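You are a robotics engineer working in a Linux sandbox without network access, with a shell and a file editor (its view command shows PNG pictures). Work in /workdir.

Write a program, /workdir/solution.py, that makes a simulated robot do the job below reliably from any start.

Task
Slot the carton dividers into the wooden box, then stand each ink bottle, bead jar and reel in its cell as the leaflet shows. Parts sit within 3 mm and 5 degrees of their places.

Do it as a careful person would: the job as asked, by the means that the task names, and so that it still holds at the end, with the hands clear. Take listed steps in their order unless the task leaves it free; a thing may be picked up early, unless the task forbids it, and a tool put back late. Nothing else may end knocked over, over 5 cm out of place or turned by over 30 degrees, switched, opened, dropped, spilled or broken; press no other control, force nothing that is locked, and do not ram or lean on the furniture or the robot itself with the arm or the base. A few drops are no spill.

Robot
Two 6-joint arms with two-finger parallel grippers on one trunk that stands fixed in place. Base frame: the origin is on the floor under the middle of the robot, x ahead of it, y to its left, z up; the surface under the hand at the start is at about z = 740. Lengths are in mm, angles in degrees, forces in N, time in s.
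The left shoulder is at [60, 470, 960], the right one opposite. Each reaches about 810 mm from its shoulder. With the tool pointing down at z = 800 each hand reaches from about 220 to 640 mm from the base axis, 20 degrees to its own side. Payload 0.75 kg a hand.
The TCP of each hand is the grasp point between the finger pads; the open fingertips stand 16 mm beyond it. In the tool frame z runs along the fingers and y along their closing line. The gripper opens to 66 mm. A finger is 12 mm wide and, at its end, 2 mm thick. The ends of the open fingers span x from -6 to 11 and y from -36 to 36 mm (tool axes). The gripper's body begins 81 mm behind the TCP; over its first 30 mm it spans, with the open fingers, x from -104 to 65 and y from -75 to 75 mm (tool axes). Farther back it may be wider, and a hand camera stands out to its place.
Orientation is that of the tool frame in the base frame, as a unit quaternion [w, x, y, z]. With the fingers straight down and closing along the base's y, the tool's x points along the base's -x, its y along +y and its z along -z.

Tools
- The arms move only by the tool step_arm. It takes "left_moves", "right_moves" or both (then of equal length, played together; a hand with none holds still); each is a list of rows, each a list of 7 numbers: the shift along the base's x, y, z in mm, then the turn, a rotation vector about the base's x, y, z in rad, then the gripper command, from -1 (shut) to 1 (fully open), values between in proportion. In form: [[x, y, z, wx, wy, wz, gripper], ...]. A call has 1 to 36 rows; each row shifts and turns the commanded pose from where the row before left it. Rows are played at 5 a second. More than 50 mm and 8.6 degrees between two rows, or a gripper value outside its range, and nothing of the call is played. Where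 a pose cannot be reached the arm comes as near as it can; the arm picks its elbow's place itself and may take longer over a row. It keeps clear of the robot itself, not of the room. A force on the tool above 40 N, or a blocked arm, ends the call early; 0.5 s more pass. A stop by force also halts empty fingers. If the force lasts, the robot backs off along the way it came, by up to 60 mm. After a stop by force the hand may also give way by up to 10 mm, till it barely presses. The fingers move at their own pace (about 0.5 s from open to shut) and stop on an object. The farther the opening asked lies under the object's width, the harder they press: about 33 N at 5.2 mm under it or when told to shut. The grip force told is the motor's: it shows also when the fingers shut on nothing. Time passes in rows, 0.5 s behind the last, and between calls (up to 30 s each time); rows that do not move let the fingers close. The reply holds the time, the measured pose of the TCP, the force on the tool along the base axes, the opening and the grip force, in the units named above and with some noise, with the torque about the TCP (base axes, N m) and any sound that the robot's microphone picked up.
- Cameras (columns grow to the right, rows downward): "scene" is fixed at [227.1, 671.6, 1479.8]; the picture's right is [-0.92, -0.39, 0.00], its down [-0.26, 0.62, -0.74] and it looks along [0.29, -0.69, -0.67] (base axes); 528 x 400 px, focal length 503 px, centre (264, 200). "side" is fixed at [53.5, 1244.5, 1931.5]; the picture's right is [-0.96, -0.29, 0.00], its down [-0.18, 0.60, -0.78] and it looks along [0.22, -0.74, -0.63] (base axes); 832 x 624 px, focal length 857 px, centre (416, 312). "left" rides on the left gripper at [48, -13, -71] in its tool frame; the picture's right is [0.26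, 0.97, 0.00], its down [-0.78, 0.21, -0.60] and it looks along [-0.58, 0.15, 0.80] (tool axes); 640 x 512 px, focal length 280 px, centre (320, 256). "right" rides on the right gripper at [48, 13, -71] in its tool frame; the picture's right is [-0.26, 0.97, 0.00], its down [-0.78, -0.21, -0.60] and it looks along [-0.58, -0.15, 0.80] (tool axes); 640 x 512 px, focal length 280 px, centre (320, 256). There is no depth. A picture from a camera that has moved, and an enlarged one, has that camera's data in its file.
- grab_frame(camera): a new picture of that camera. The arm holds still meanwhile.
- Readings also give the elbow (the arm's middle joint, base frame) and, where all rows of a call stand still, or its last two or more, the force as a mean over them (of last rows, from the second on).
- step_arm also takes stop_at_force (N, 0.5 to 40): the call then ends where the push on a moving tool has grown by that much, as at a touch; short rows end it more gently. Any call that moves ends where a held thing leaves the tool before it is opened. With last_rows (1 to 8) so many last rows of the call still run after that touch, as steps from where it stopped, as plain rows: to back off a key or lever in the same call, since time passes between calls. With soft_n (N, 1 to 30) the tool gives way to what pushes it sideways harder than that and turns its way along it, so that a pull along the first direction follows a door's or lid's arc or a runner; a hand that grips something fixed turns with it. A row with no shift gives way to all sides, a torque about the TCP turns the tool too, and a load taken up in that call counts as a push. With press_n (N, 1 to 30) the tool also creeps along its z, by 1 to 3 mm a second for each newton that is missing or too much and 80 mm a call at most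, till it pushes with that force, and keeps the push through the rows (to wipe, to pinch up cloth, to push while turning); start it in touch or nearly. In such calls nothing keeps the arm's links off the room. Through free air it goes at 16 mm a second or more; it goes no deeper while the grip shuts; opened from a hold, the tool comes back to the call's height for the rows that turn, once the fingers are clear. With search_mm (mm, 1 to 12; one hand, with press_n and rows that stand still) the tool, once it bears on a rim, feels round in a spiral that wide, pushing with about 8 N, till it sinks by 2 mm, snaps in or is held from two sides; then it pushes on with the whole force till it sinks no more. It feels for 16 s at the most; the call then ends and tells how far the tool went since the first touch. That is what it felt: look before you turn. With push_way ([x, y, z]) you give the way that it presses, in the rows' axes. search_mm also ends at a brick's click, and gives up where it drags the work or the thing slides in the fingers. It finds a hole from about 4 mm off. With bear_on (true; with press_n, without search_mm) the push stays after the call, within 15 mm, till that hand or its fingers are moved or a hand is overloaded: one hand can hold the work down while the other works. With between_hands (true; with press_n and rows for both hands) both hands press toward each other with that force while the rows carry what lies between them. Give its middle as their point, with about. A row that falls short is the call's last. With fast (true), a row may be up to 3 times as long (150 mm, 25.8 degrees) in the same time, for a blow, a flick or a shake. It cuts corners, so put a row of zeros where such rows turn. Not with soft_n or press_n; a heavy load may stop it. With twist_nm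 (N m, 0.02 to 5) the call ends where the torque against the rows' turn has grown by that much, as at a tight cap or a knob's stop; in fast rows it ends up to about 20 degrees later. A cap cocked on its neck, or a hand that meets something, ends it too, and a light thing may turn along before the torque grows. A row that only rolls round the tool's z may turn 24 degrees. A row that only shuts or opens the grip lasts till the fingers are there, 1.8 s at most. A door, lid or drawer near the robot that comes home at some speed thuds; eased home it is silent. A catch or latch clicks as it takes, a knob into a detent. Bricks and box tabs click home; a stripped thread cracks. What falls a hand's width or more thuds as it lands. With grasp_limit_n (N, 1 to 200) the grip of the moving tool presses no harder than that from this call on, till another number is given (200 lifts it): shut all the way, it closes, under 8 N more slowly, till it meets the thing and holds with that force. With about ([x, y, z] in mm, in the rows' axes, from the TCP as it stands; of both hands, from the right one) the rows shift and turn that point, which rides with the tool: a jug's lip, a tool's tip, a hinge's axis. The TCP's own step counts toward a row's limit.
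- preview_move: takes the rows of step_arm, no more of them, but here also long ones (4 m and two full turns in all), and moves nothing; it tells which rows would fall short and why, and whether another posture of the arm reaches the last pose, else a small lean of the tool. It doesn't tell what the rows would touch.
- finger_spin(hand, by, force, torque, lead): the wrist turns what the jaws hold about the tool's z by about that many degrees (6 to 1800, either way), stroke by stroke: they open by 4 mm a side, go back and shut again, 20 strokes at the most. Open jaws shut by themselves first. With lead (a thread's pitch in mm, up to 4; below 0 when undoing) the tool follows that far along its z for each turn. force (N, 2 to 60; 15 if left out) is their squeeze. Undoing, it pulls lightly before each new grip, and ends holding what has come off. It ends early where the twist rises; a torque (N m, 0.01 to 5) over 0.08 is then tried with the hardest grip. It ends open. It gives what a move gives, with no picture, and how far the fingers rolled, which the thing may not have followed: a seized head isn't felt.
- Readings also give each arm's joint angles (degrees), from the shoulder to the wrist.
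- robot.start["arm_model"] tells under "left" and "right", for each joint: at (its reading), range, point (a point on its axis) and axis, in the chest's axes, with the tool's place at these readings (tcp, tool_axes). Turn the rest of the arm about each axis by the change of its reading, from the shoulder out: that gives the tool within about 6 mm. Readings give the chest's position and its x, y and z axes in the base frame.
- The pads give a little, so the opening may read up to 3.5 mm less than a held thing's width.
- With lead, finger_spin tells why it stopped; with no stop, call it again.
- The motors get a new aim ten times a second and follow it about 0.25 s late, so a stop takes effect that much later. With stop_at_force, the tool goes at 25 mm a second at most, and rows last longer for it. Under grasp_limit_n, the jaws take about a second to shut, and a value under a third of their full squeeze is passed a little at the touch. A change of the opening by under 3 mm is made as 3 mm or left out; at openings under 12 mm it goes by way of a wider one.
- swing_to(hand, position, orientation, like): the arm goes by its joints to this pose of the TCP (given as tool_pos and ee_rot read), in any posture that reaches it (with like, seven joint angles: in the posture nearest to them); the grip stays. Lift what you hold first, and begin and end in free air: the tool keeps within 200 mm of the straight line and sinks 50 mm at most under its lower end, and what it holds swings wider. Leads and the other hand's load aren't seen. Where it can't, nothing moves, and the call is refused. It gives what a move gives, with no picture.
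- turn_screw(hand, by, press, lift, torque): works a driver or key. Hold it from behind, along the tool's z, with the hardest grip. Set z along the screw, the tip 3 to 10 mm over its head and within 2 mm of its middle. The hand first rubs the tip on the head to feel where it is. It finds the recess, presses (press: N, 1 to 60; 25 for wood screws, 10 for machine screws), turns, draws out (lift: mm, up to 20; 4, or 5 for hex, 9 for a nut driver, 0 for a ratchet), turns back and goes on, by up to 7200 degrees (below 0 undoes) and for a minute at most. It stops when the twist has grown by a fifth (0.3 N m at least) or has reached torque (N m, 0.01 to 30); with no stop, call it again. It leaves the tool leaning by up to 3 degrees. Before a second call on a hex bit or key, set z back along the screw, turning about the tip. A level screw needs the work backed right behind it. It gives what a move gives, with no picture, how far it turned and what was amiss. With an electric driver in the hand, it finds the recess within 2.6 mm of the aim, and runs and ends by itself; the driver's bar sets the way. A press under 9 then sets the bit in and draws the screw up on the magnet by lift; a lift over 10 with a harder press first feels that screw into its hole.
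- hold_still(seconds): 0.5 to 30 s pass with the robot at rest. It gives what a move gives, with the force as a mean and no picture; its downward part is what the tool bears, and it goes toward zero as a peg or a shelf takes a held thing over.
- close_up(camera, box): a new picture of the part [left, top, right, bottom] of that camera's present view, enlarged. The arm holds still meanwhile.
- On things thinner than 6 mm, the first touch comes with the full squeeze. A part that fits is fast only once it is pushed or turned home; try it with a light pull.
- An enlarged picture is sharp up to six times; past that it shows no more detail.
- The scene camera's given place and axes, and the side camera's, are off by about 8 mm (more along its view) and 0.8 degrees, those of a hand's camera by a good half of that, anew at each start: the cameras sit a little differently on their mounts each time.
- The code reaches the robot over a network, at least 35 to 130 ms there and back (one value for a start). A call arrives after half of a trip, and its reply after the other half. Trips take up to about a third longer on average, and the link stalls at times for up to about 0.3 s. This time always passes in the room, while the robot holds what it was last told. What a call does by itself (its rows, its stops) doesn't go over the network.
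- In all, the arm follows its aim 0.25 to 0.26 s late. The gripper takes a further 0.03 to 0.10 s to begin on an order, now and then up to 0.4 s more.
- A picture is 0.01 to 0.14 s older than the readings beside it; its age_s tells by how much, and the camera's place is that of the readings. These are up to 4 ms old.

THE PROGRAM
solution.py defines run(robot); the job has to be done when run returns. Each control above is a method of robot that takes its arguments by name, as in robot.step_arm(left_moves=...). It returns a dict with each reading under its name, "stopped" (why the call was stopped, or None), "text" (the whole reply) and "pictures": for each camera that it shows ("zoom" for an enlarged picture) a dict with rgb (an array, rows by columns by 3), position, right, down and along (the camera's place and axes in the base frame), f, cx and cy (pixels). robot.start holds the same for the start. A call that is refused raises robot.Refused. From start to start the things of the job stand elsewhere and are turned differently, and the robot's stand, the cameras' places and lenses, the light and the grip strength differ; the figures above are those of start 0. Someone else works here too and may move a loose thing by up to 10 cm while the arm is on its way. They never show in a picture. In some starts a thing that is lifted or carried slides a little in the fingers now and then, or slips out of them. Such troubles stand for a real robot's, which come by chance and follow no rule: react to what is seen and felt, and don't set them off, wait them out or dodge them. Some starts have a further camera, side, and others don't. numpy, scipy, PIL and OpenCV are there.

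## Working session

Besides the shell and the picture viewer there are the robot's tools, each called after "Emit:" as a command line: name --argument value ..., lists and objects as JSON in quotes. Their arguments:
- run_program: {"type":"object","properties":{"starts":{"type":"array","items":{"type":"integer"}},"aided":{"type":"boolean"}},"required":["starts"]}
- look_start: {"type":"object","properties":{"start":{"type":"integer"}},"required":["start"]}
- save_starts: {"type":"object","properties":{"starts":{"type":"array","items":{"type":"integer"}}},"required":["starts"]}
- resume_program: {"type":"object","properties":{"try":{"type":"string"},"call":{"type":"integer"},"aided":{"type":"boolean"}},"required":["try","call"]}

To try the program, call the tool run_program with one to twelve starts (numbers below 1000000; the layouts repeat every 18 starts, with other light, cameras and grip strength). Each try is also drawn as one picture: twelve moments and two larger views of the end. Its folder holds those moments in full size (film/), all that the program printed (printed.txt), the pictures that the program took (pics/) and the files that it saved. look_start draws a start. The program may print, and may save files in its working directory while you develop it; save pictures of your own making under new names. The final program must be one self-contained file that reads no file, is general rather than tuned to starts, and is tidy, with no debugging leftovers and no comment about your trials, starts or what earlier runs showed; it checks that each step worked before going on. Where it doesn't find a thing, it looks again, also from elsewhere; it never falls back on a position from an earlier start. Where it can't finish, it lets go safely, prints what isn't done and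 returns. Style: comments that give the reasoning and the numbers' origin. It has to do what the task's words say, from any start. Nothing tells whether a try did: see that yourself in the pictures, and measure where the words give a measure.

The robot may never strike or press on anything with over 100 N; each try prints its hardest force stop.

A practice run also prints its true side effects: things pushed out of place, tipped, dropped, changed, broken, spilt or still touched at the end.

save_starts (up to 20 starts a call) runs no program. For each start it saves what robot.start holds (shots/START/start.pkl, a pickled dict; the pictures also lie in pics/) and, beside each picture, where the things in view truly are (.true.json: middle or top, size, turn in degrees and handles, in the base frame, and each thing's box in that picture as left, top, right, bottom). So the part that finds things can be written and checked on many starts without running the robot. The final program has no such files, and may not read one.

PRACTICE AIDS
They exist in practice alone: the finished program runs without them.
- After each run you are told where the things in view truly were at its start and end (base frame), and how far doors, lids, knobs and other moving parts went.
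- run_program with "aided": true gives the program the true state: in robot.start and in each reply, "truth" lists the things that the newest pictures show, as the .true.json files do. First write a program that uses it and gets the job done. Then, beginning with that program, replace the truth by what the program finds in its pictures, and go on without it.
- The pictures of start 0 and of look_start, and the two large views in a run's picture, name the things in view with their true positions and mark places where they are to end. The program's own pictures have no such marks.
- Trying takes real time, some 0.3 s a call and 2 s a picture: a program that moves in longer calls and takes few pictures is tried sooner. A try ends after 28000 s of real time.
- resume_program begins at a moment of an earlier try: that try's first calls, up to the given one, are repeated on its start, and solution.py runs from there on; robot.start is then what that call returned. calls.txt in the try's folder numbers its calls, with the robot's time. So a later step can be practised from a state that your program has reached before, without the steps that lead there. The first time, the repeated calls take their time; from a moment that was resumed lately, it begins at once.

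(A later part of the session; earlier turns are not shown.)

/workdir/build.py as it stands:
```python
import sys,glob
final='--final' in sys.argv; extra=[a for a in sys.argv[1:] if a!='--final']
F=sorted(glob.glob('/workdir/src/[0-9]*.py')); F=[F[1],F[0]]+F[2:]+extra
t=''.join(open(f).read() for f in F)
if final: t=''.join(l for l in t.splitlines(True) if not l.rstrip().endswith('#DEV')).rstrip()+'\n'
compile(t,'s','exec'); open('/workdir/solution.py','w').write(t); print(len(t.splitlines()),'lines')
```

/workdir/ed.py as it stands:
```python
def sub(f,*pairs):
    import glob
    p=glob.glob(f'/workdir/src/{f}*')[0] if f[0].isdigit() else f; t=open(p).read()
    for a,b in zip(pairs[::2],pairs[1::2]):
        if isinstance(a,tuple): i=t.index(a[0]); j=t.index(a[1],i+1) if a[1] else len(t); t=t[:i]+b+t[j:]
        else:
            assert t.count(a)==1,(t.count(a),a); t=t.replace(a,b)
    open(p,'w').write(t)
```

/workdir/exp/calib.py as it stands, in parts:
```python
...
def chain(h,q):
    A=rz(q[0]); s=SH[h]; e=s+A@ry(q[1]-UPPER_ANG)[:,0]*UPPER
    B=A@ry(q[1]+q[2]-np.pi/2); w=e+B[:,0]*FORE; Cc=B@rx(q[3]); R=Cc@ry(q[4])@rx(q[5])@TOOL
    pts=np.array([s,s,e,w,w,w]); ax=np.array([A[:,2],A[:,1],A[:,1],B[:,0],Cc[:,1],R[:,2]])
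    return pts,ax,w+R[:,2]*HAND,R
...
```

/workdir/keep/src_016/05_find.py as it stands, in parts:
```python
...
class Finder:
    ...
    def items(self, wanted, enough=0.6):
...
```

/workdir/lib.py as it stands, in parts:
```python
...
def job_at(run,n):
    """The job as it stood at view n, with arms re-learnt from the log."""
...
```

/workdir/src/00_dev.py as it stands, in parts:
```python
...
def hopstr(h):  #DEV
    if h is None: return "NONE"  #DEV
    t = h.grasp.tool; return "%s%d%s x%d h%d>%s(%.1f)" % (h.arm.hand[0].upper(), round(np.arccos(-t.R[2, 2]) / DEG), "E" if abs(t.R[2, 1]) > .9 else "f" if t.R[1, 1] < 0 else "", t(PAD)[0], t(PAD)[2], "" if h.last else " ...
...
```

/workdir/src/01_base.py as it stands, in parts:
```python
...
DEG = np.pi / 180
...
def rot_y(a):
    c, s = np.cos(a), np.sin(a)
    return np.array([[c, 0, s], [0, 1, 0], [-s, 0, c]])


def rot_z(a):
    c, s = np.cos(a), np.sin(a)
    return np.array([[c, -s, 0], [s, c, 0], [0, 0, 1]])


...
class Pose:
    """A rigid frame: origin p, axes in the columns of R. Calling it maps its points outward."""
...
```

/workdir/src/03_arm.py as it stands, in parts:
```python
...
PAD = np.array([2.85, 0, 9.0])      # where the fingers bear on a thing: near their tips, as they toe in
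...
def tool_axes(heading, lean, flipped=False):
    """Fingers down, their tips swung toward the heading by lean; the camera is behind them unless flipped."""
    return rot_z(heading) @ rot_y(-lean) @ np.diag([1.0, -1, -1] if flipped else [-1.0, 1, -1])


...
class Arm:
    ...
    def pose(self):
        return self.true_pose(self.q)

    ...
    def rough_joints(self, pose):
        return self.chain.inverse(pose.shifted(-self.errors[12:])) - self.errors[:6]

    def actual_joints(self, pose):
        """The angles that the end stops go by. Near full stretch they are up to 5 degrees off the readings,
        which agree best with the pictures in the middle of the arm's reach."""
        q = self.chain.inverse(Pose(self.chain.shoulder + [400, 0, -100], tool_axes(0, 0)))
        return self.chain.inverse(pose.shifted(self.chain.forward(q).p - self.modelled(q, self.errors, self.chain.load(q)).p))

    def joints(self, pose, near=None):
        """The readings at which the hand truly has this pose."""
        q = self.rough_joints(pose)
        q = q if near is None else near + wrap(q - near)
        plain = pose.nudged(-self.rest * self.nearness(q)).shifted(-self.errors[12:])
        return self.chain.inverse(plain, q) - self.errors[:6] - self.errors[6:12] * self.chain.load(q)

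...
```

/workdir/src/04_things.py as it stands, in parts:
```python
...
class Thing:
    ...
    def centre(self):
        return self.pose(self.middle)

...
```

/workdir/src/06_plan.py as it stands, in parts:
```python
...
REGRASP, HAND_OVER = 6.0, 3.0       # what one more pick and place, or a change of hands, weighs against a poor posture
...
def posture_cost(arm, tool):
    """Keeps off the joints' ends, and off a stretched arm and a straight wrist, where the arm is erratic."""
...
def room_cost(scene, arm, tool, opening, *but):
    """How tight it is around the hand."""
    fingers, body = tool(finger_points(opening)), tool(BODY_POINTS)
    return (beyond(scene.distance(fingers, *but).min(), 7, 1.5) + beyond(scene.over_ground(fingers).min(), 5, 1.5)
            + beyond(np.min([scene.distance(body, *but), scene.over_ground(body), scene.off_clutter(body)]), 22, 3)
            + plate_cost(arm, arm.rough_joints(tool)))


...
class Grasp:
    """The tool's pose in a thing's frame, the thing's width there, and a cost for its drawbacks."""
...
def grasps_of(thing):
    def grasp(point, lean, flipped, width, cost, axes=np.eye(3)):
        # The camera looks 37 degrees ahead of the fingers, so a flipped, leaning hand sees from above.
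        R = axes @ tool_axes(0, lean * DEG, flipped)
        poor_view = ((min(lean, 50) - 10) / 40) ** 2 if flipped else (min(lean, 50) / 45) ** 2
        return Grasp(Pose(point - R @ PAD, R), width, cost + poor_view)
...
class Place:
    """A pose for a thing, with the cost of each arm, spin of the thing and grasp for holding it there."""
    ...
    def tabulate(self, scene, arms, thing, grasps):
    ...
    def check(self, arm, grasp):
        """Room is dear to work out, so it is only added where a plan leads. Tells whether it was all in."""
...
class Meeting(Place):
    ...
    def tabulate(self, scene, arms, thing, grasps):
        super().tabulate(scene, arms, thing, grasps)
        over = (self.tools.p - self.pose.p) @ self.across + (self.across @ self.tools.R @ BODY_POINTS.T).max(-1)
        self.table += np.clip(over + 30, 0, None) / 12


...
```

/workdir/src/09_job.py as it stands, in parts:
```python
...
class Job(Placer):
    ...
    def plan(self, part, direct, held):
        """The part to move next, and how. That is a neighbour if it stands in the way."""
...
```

View /workdir/pics/m.png

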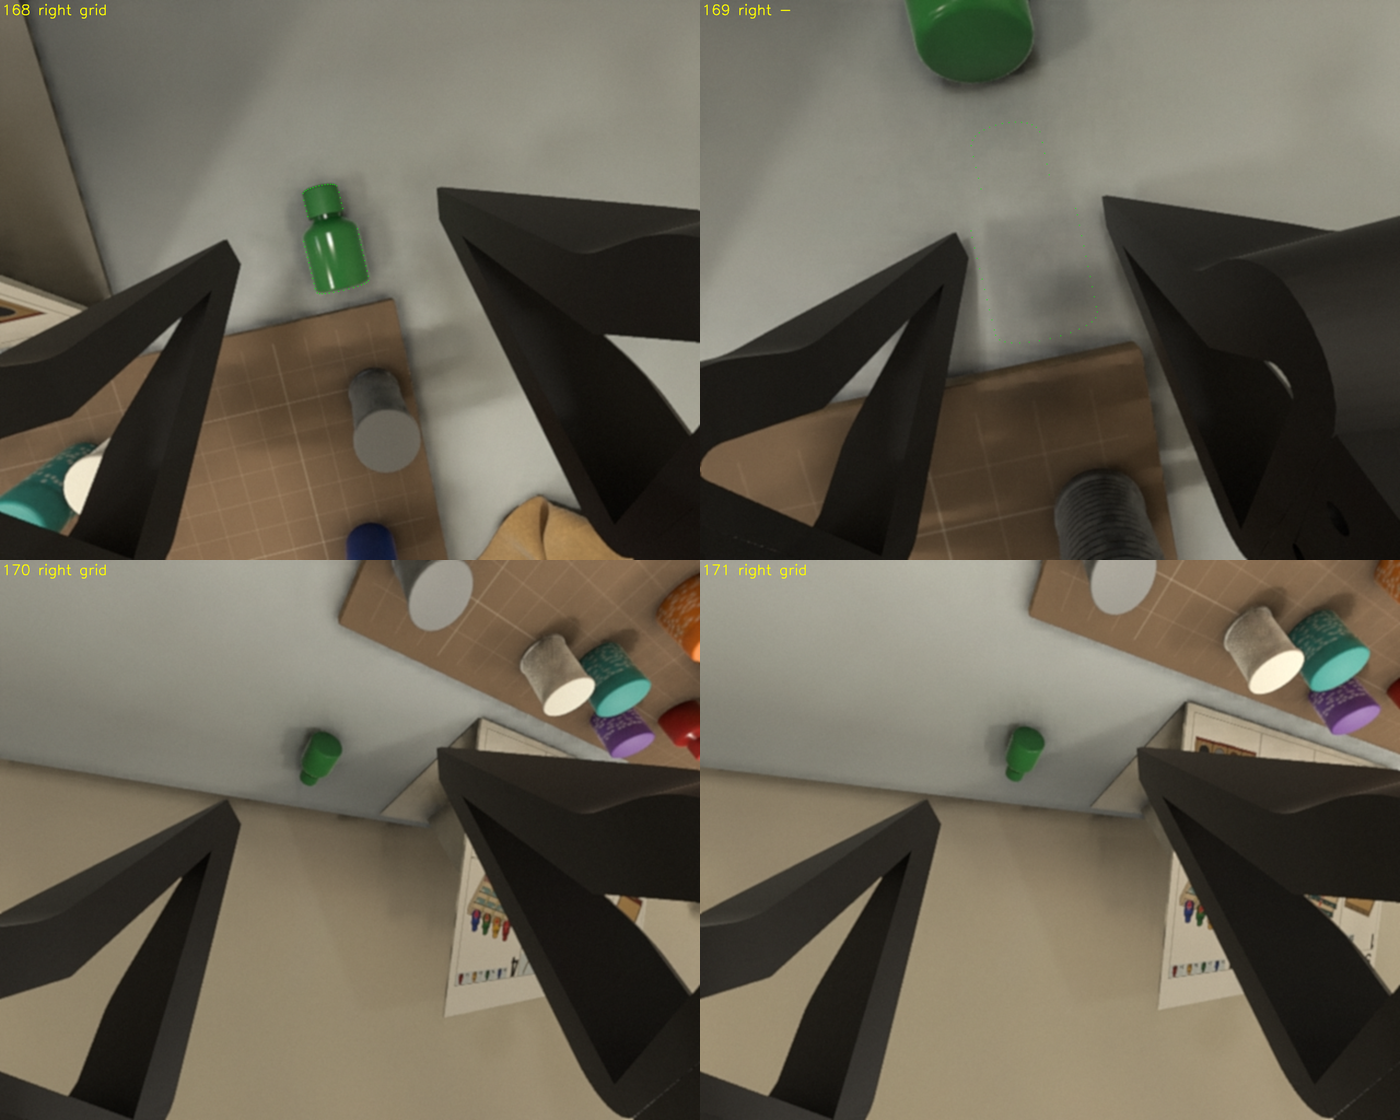

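```bash
cd /workdir && ./py - <<'E'
from lib import *
J=job_at('runs/023_start173',175); S=J.scene; g=S.items[2]; a=J.arms[1]
best=max(range(0,360,2),key=lambda s:-(g.pose.R@rot_z(s*DEG))[2,0]); 
for sgn in (0,180):
  P=Pose(g.pose.p,g.pose.R@rot_z((best+sgn)*DEG))
  for h in (10,5,2):
    for lean in range(130,156,3):
      for fl in (0,1):
        R=tool_axes(0,lean*DEG,fl); T=P@Pose(Z*h-R@PAD,R)
        if T.R[2,2]<0 and abs(a.rough_joints(T)[5])<2.8: print(h,lean,fl,(a.rough_joints(T)/DEG).round(1),(a.actual_joints(T)/DEG).round(1),(a.joints(T)/DEG).round(1)[1],posture_cost(a,T).round(1),room_cost(S,a,T,46,g).round(1))
E
```

```text
10 130 0 [ 6.9 79.1 19.6 -8.8 42.8  2.5] [ 5.1 79.  19.3 -3.6 41.8  5.5] 78.9 inf 0.0
10 133 0 [ 7.  79.8 19.6 -9.4 39.1  3. ] [ 5.2 79.3 20.1 -4.2 37.7  6. ] 79.6 inf 0.0
10 136 0 [  7.   77.5  25.9 -10.6  32.2   4.2] [ 5.2 74.7 31.  -5.7 28.5  7.7] 77.3 inf 0.2
10 139 0 [  7.1  74.4  33.8 -12.7  24.5   6.4] [ 5.3 72.5 37.2 -7.9 21.5  9.9] 74.2 inf 0.9
10 142 0 [  7.1  72.7  39.1 -16.1  18.    9.8] [  5.3  71.1  41.9 -11.6  15.4  13.5] 72.5 inf 1.9
10 145 0 [  7.2  71.6  43.1 -22.5  12.3  16.2] [  5.4  70.2  45.5 -19.    9.9  21. ] 71.4 inf 2.4
10 148 0 [  7.2  71.   46.2 -38.2   7.3  32. ] [  5.4  69.8  48.4 -40.6   5.2  42.6] 70.8 inf 3.8
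10 148 1 [   7.3   70.9   47.6  -45.1    6.3 -141.2] [   5.5   69.7   49.6  -50.8    4.4 -127.2] 70.7 inf inf
10 151 0 [  7.3  70.8  48.7 -90.1   4.5  83.8] [   5.5   69.6   50.7 -109.6    3.7  111.6] 70.6 inf inf
10 151 1 [   7.3   70.8   49.8 -106.1    4.5  -80.1] [   5.5   69.7   51.6 -123.     4.2  -54.9] 70.6 inf inf
10 154 0 [   7.3   70.9   50.6 -144.8    6.8  138.5] [   5.5   69.8   52.4 -149.6    7.2  151.5] 70.7 inf inf
10 154 1 [   7.3   71.    51.4 -149.8    7.5  -36.5] [   5.5   70.    53.2 -152.8    8.   -25.2] 70.8 inf inf
5 130 0 [ 7.  79.1 19.6 -8.8 42.8  2.5] [ 5.2 79.  19.3 -3.6 41.8  5.5] 78.9 inf 0.0
5 133 0 [ 7.  78.7 21.9 -9.6 37.9  3.2] [ 5.2 75.3 28.4 -4.7 33.5  6.6] 78.5 inf 0.0
5 136 0 [  7.1  74.5  32.1 -11.2  29.1   5. ] [ 5.3 72.4 35.8 -6.3 26.   8.3] 74.3 inf 0.4
5 139 0 [  7.1  72.3  38.2 -13.6  22.2   7.4] [ 5.3 70.6 41.1 -8.7 19.6 10.8] 72.1 inf 1.4
5 142 0 [  7.2  70.9  42.8 -17.6  16.2  11.3] [  5.4  69.5  45.2 -13.1  13.7  15.2] 70.7 inf 2.9
5 145 0 [  7.2  70.1  46.3 -25.6  10.7  19.4] [  5.4  68.8  48.5 -22.8   8.4  24.8] 69.8 8.9 inf
5 145 1 [   7.3   69.8   47.9  -28.6    9.5 -157.5] [   5.4   68.6   50.   -26.7    7.3 -151.2] 69.6 9.2 inf
5 148 0 [  7.3  69.6  49.2 -47.7   6.1  41.5] [  5.5  68.5  51.2 -54.5   4.2  56.6] 69.4 inf inf
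5 148 1 [   7.3   69.5   50.5  -57.6    5.3 -128.5] [   5.5   68.4   52.4  -69.2    3.7 -108.7] 69.3 inf inf
5 151 0 [   7.3   69.5   51.5 -112.     4.7  105.8] [   5.5   68.4   53.3 -127.2    4.4  129.2] 69.3 inf inf
5 151 1 [   7.3   69.5   52.5 -124.9    5.1  -61.3] [   5.5   68.5   54.3 -136.1    5.1  -41.8] 69.3 inf inf
5 154 0 [   7.4   69.7   53.3 -151.9    8.   145.7] [   5.5   68.7   55.  -154.1    8.4  156.2] 69.5 inf inf
5 154 1 [   7.4   69.8   54.1 -155.4    8.8  -30.8] [   5.6   68.9   55.7 -156.5    9.3  -21.4] 69.6 inf inf
2 130 0 [ 7.  79.1 19.6 -8.8 42.8  2.6] [ 5.2 78.3 20.8 -3.7 41.   5.6] 78.9 inf 0.0
2 133 0 [ 7.  76.2 27.  -9.9 35.4  3.6] [ 5.2 73.6 31.8 -4.9 31.7  6.9] 76.0 inf 0.1
2 136 0 [  7.1  73.   35.  -11.6  27.6   5.4] [ 5.3 71.1 38.4 -6.6 24.7  8.7] 72.8 inf 0.4
2 139 0 [  7.2  71.1  40.5 -14.1  21.    8. ] [ 5.3 69.6 43.2 -9.3 18.5 11.4] 70.9 inf 1.4
2 142 0 [  7.2  69.9  44.8 -18.5  15.1  12.3] [  5.4  68.6  47.1 -14.2  12.8  16.2] 69.7 7.2 3.0
2 145 0 [  7.3  69.2  48.2 -27.8   9.8  21.6] [  5.4  68.   50.2 -25.5   7.6  27.6] 69.0 8.8 inf
2 145 1 [   7.3   69.    49.7  -31.4    8.7 -154.7] [   5.5   67.8   51.6  -30.3    6.5 -147.6] 68.8 9.1 inf
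2 148 0 [  7.3  68.8  50.9 -55.2   5.5  49. ] [  5.5  67.7  52.8 -65.4   3.8  67.5] 68.6 inf inf
2 148 1 [   7.3   68.7   52.1  -67.3    4.8 -118.8] [  5.5  67.7  53.9 -82.4   3.5 -95.5] 68.6 inf inf
2 151 0 [   7.3   68.8   53.1 -122.8    5.   116.6] [   5.5   67.7   54.8 -134.6    5.   136.7] 68.6 inf inf
2 151 1 [   7.4   68.8   54.1 -133.2    5.6  -52.9] [   5.5   67.8   55.7 -141.6    5.8  -36.3] 68.6 inf inf
2 154 0 [   7.4   69.    54.8 -155.     8.7  148.8] [   5.6   68.    56.5 -156.2    9.2  158.3] 68.8 inf inf
2 154 1 [   7.4   69.2   55.6 -157.8    9.5  -28.3] [   5.6   68.2   57.1 -158.2   10.   -19.7] 69.0 inf inf
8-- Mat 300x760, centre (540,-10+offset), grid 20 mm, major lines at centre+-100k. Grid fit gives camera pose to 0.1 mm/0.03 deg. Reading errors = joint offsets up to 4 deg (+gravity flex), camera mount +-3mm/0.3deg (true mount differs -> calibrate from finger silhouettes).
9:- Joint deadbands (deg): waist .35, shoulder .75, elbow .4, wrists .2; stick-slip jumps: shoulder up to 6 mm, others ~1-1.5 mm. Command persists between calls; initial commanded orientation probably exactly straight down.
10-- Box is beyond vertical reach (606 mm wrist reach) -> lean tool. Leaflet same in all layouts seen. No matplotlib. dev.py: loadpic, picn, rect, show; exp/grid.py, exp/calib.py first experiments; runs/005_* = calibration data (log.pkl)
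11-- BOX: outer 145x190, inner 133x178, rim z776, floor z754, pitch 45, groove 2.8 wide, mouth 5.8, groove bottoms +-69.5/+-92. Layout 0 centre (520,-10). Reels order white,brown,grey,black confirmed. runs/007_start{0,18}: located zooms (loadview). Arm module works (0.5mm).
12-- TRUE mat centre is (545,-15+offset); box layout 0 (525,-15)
--
```

```bash
cd /workdir && cat > exp/t41.py <<'E'
from lib import *
J=job_at('runs/023_start173',175); S=J.scene; a=J.arms[1]; sh=a.chain.shoulder+[-25,5,0]
for k in (2,10):
    g=S.items[k]; S.items[2].pose=S.items[10].pose=None; o=[]
    for ang in (0,10,20,30,45,60,75,90,160,180,None):
        lo,hi=660,800
        while hi-lo>1.5:
            r=(lo+hi)/2; R=np.eye(3) if ang is None else rot_z((ang+5)*DEG)@rot_y(np.pi/2)
            c=sh+rot_z(5*DEG)@[r,0,0]; c[2]=740+(g.radius if ang is not None else g.height/2); g.pose=Pose(c-R@g.middle,R)
            P=Place(g.pose); G=grasps_of(g); P.tabulate(S,[a],g,G)
            for i in range(len(G)):
                if np.isfinite(P.table[0,:,i]).any():
                    P.check(0,i)
                    if np.isfinite(P.table[0,:,i].min()): lo=r; break
            else: hi=r
        o.append((ang,round(lo)))
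    print(g.name,o)
E
./py exp/t41.py
./py - <<'E'
from ed import sub
sub('06','''    def grasp(point, lean, flipped, width, cost, axes=np.eye(3)):''','''    def grasp(point, lean, flipped, width, cost, axes=np.eye(3), short=0):''',
'Grasp(Pose(point - R @ PAD, R), width, cost + poor_view)','Grasp(Pose(point - R @ (PAD + short * Z), R), width, cost + poor_view + short)',
('''            # One that lies crosswise at arm's length''','class Place:'),'''            # Of one that lies at arm's length, only the near end may be in reach of the fingertips.
            + [grasp(Z * height, lean, lean < 90, width, 2 * REGRASP, short=short) for slope in range(35, 48, 2) for short in (3, 7)
               for height, width, lean in ((thing.height - 6, top, slope), (6, body, 180 - slope))]
            # One that lies crosswise there, or along a wall, can only be taken by its two ends.
            + [grasp(thing.middle, lean, False, thing.height, REGRASP, rot_y(-np.pi / 2) @ rot_z(side * np.pi / 2), short)
               for short, leans in ((0, range(0, 55, 3)), (9, range(42, 55, 3))) for lean in leans for side in (-1, 1)])


''')
E
./py exp/t41.py; ./py - <<'E'
from lib import *
J=job_at('runs/023_start173',175); S=J.scene; g=S.items[2]
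for k in range(5):
    m,h=J.plan(g,True,None); print(m.name,m.centre.round(),hopstr(h))
    if not h or h.last: break
    m.pose=h.end
E
```

```text
green bottle [(0, 755), (10, 755), (20, 751), (30, 739), (45, 709), (60, 710), (75, 732), (90, 740), (160, 755), (180, 761), (None, 762)]
grey reel [(0, 752), (10, 753), (20, 748), (30, 737), (45, 708), (60, 710), (75, 732), (90, 740), (160, 746), (180, 751), (None, 758)]
green bottle [(0, 772), (10, 773), (20, 770), (30, 761), (45, 735), (60, 720), (75, 743), (90, 751), (160, 768), (180, 772), (None, 762)]
grey reel [(0, 768), (10, 769), (20, 767), (30, 758), (45, 734), (60, 720), (75, 743), (90, 751), (160, 767), (180, 768), (None, 758)]
green bottle [ 796. -406.  756.] R141 x-1 h3>384,85L(60.2)
green bottle [410. 100. 765.] L60 x0 h25>410,100(9.8)
green bottle [410. 100. 778.] R36f x0 h50>(0.5)
```

```bash
cd /workdir && ls && wc -l src/* && python3 build.py && wc -l solution.py && ls keep runs | tail -60
```

```text
build.py
dev.py
ed.py
exp
keep
lib.py
mont.py
pics
pr.sh
py
runs
shots
solution.py
src
start0
survey.py
    32 src/00_dev.py
   106 src/01_base.py
   301 src/02_view.py
   369 src/03_arm.py
   262 src/04_things.py
   246 src/05_find.py
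   293 src/06_plan.py
   292 src/07_hands.py
   195 src/08_job.py
   216 src/09_job.py
    62 src/kin0.py
  2374 total
2312 lines
2312 solution.py
018_start104
018_start105
018_start106
018_start107
018_start108
018_start109
018_start110
018_start111
019_start112
019_start113
019_start114
019_start115
019_start116
019_start117
019_start118
019_start119
019_start121
019_start122
019_start128
019_start129
020_start13
020_start2
020_start3
020_start32
021_start140
021_start141
021_start142
021_start143
021_start144
021_start145
021_start146
021_start147
021_start148
021_start150
021_start155
021_start157
022_start141
022_start142
022_start160
022_start161
022_start162
022_start163
022_start164
022_start165
022_start166
022_start167
022_start168
022_start169
023_start170
023_start171
023_start172
023_start173
023_start174
023_start175
023_start176
023_start177
023_start179
023_start181
023_start182
023_start183
```

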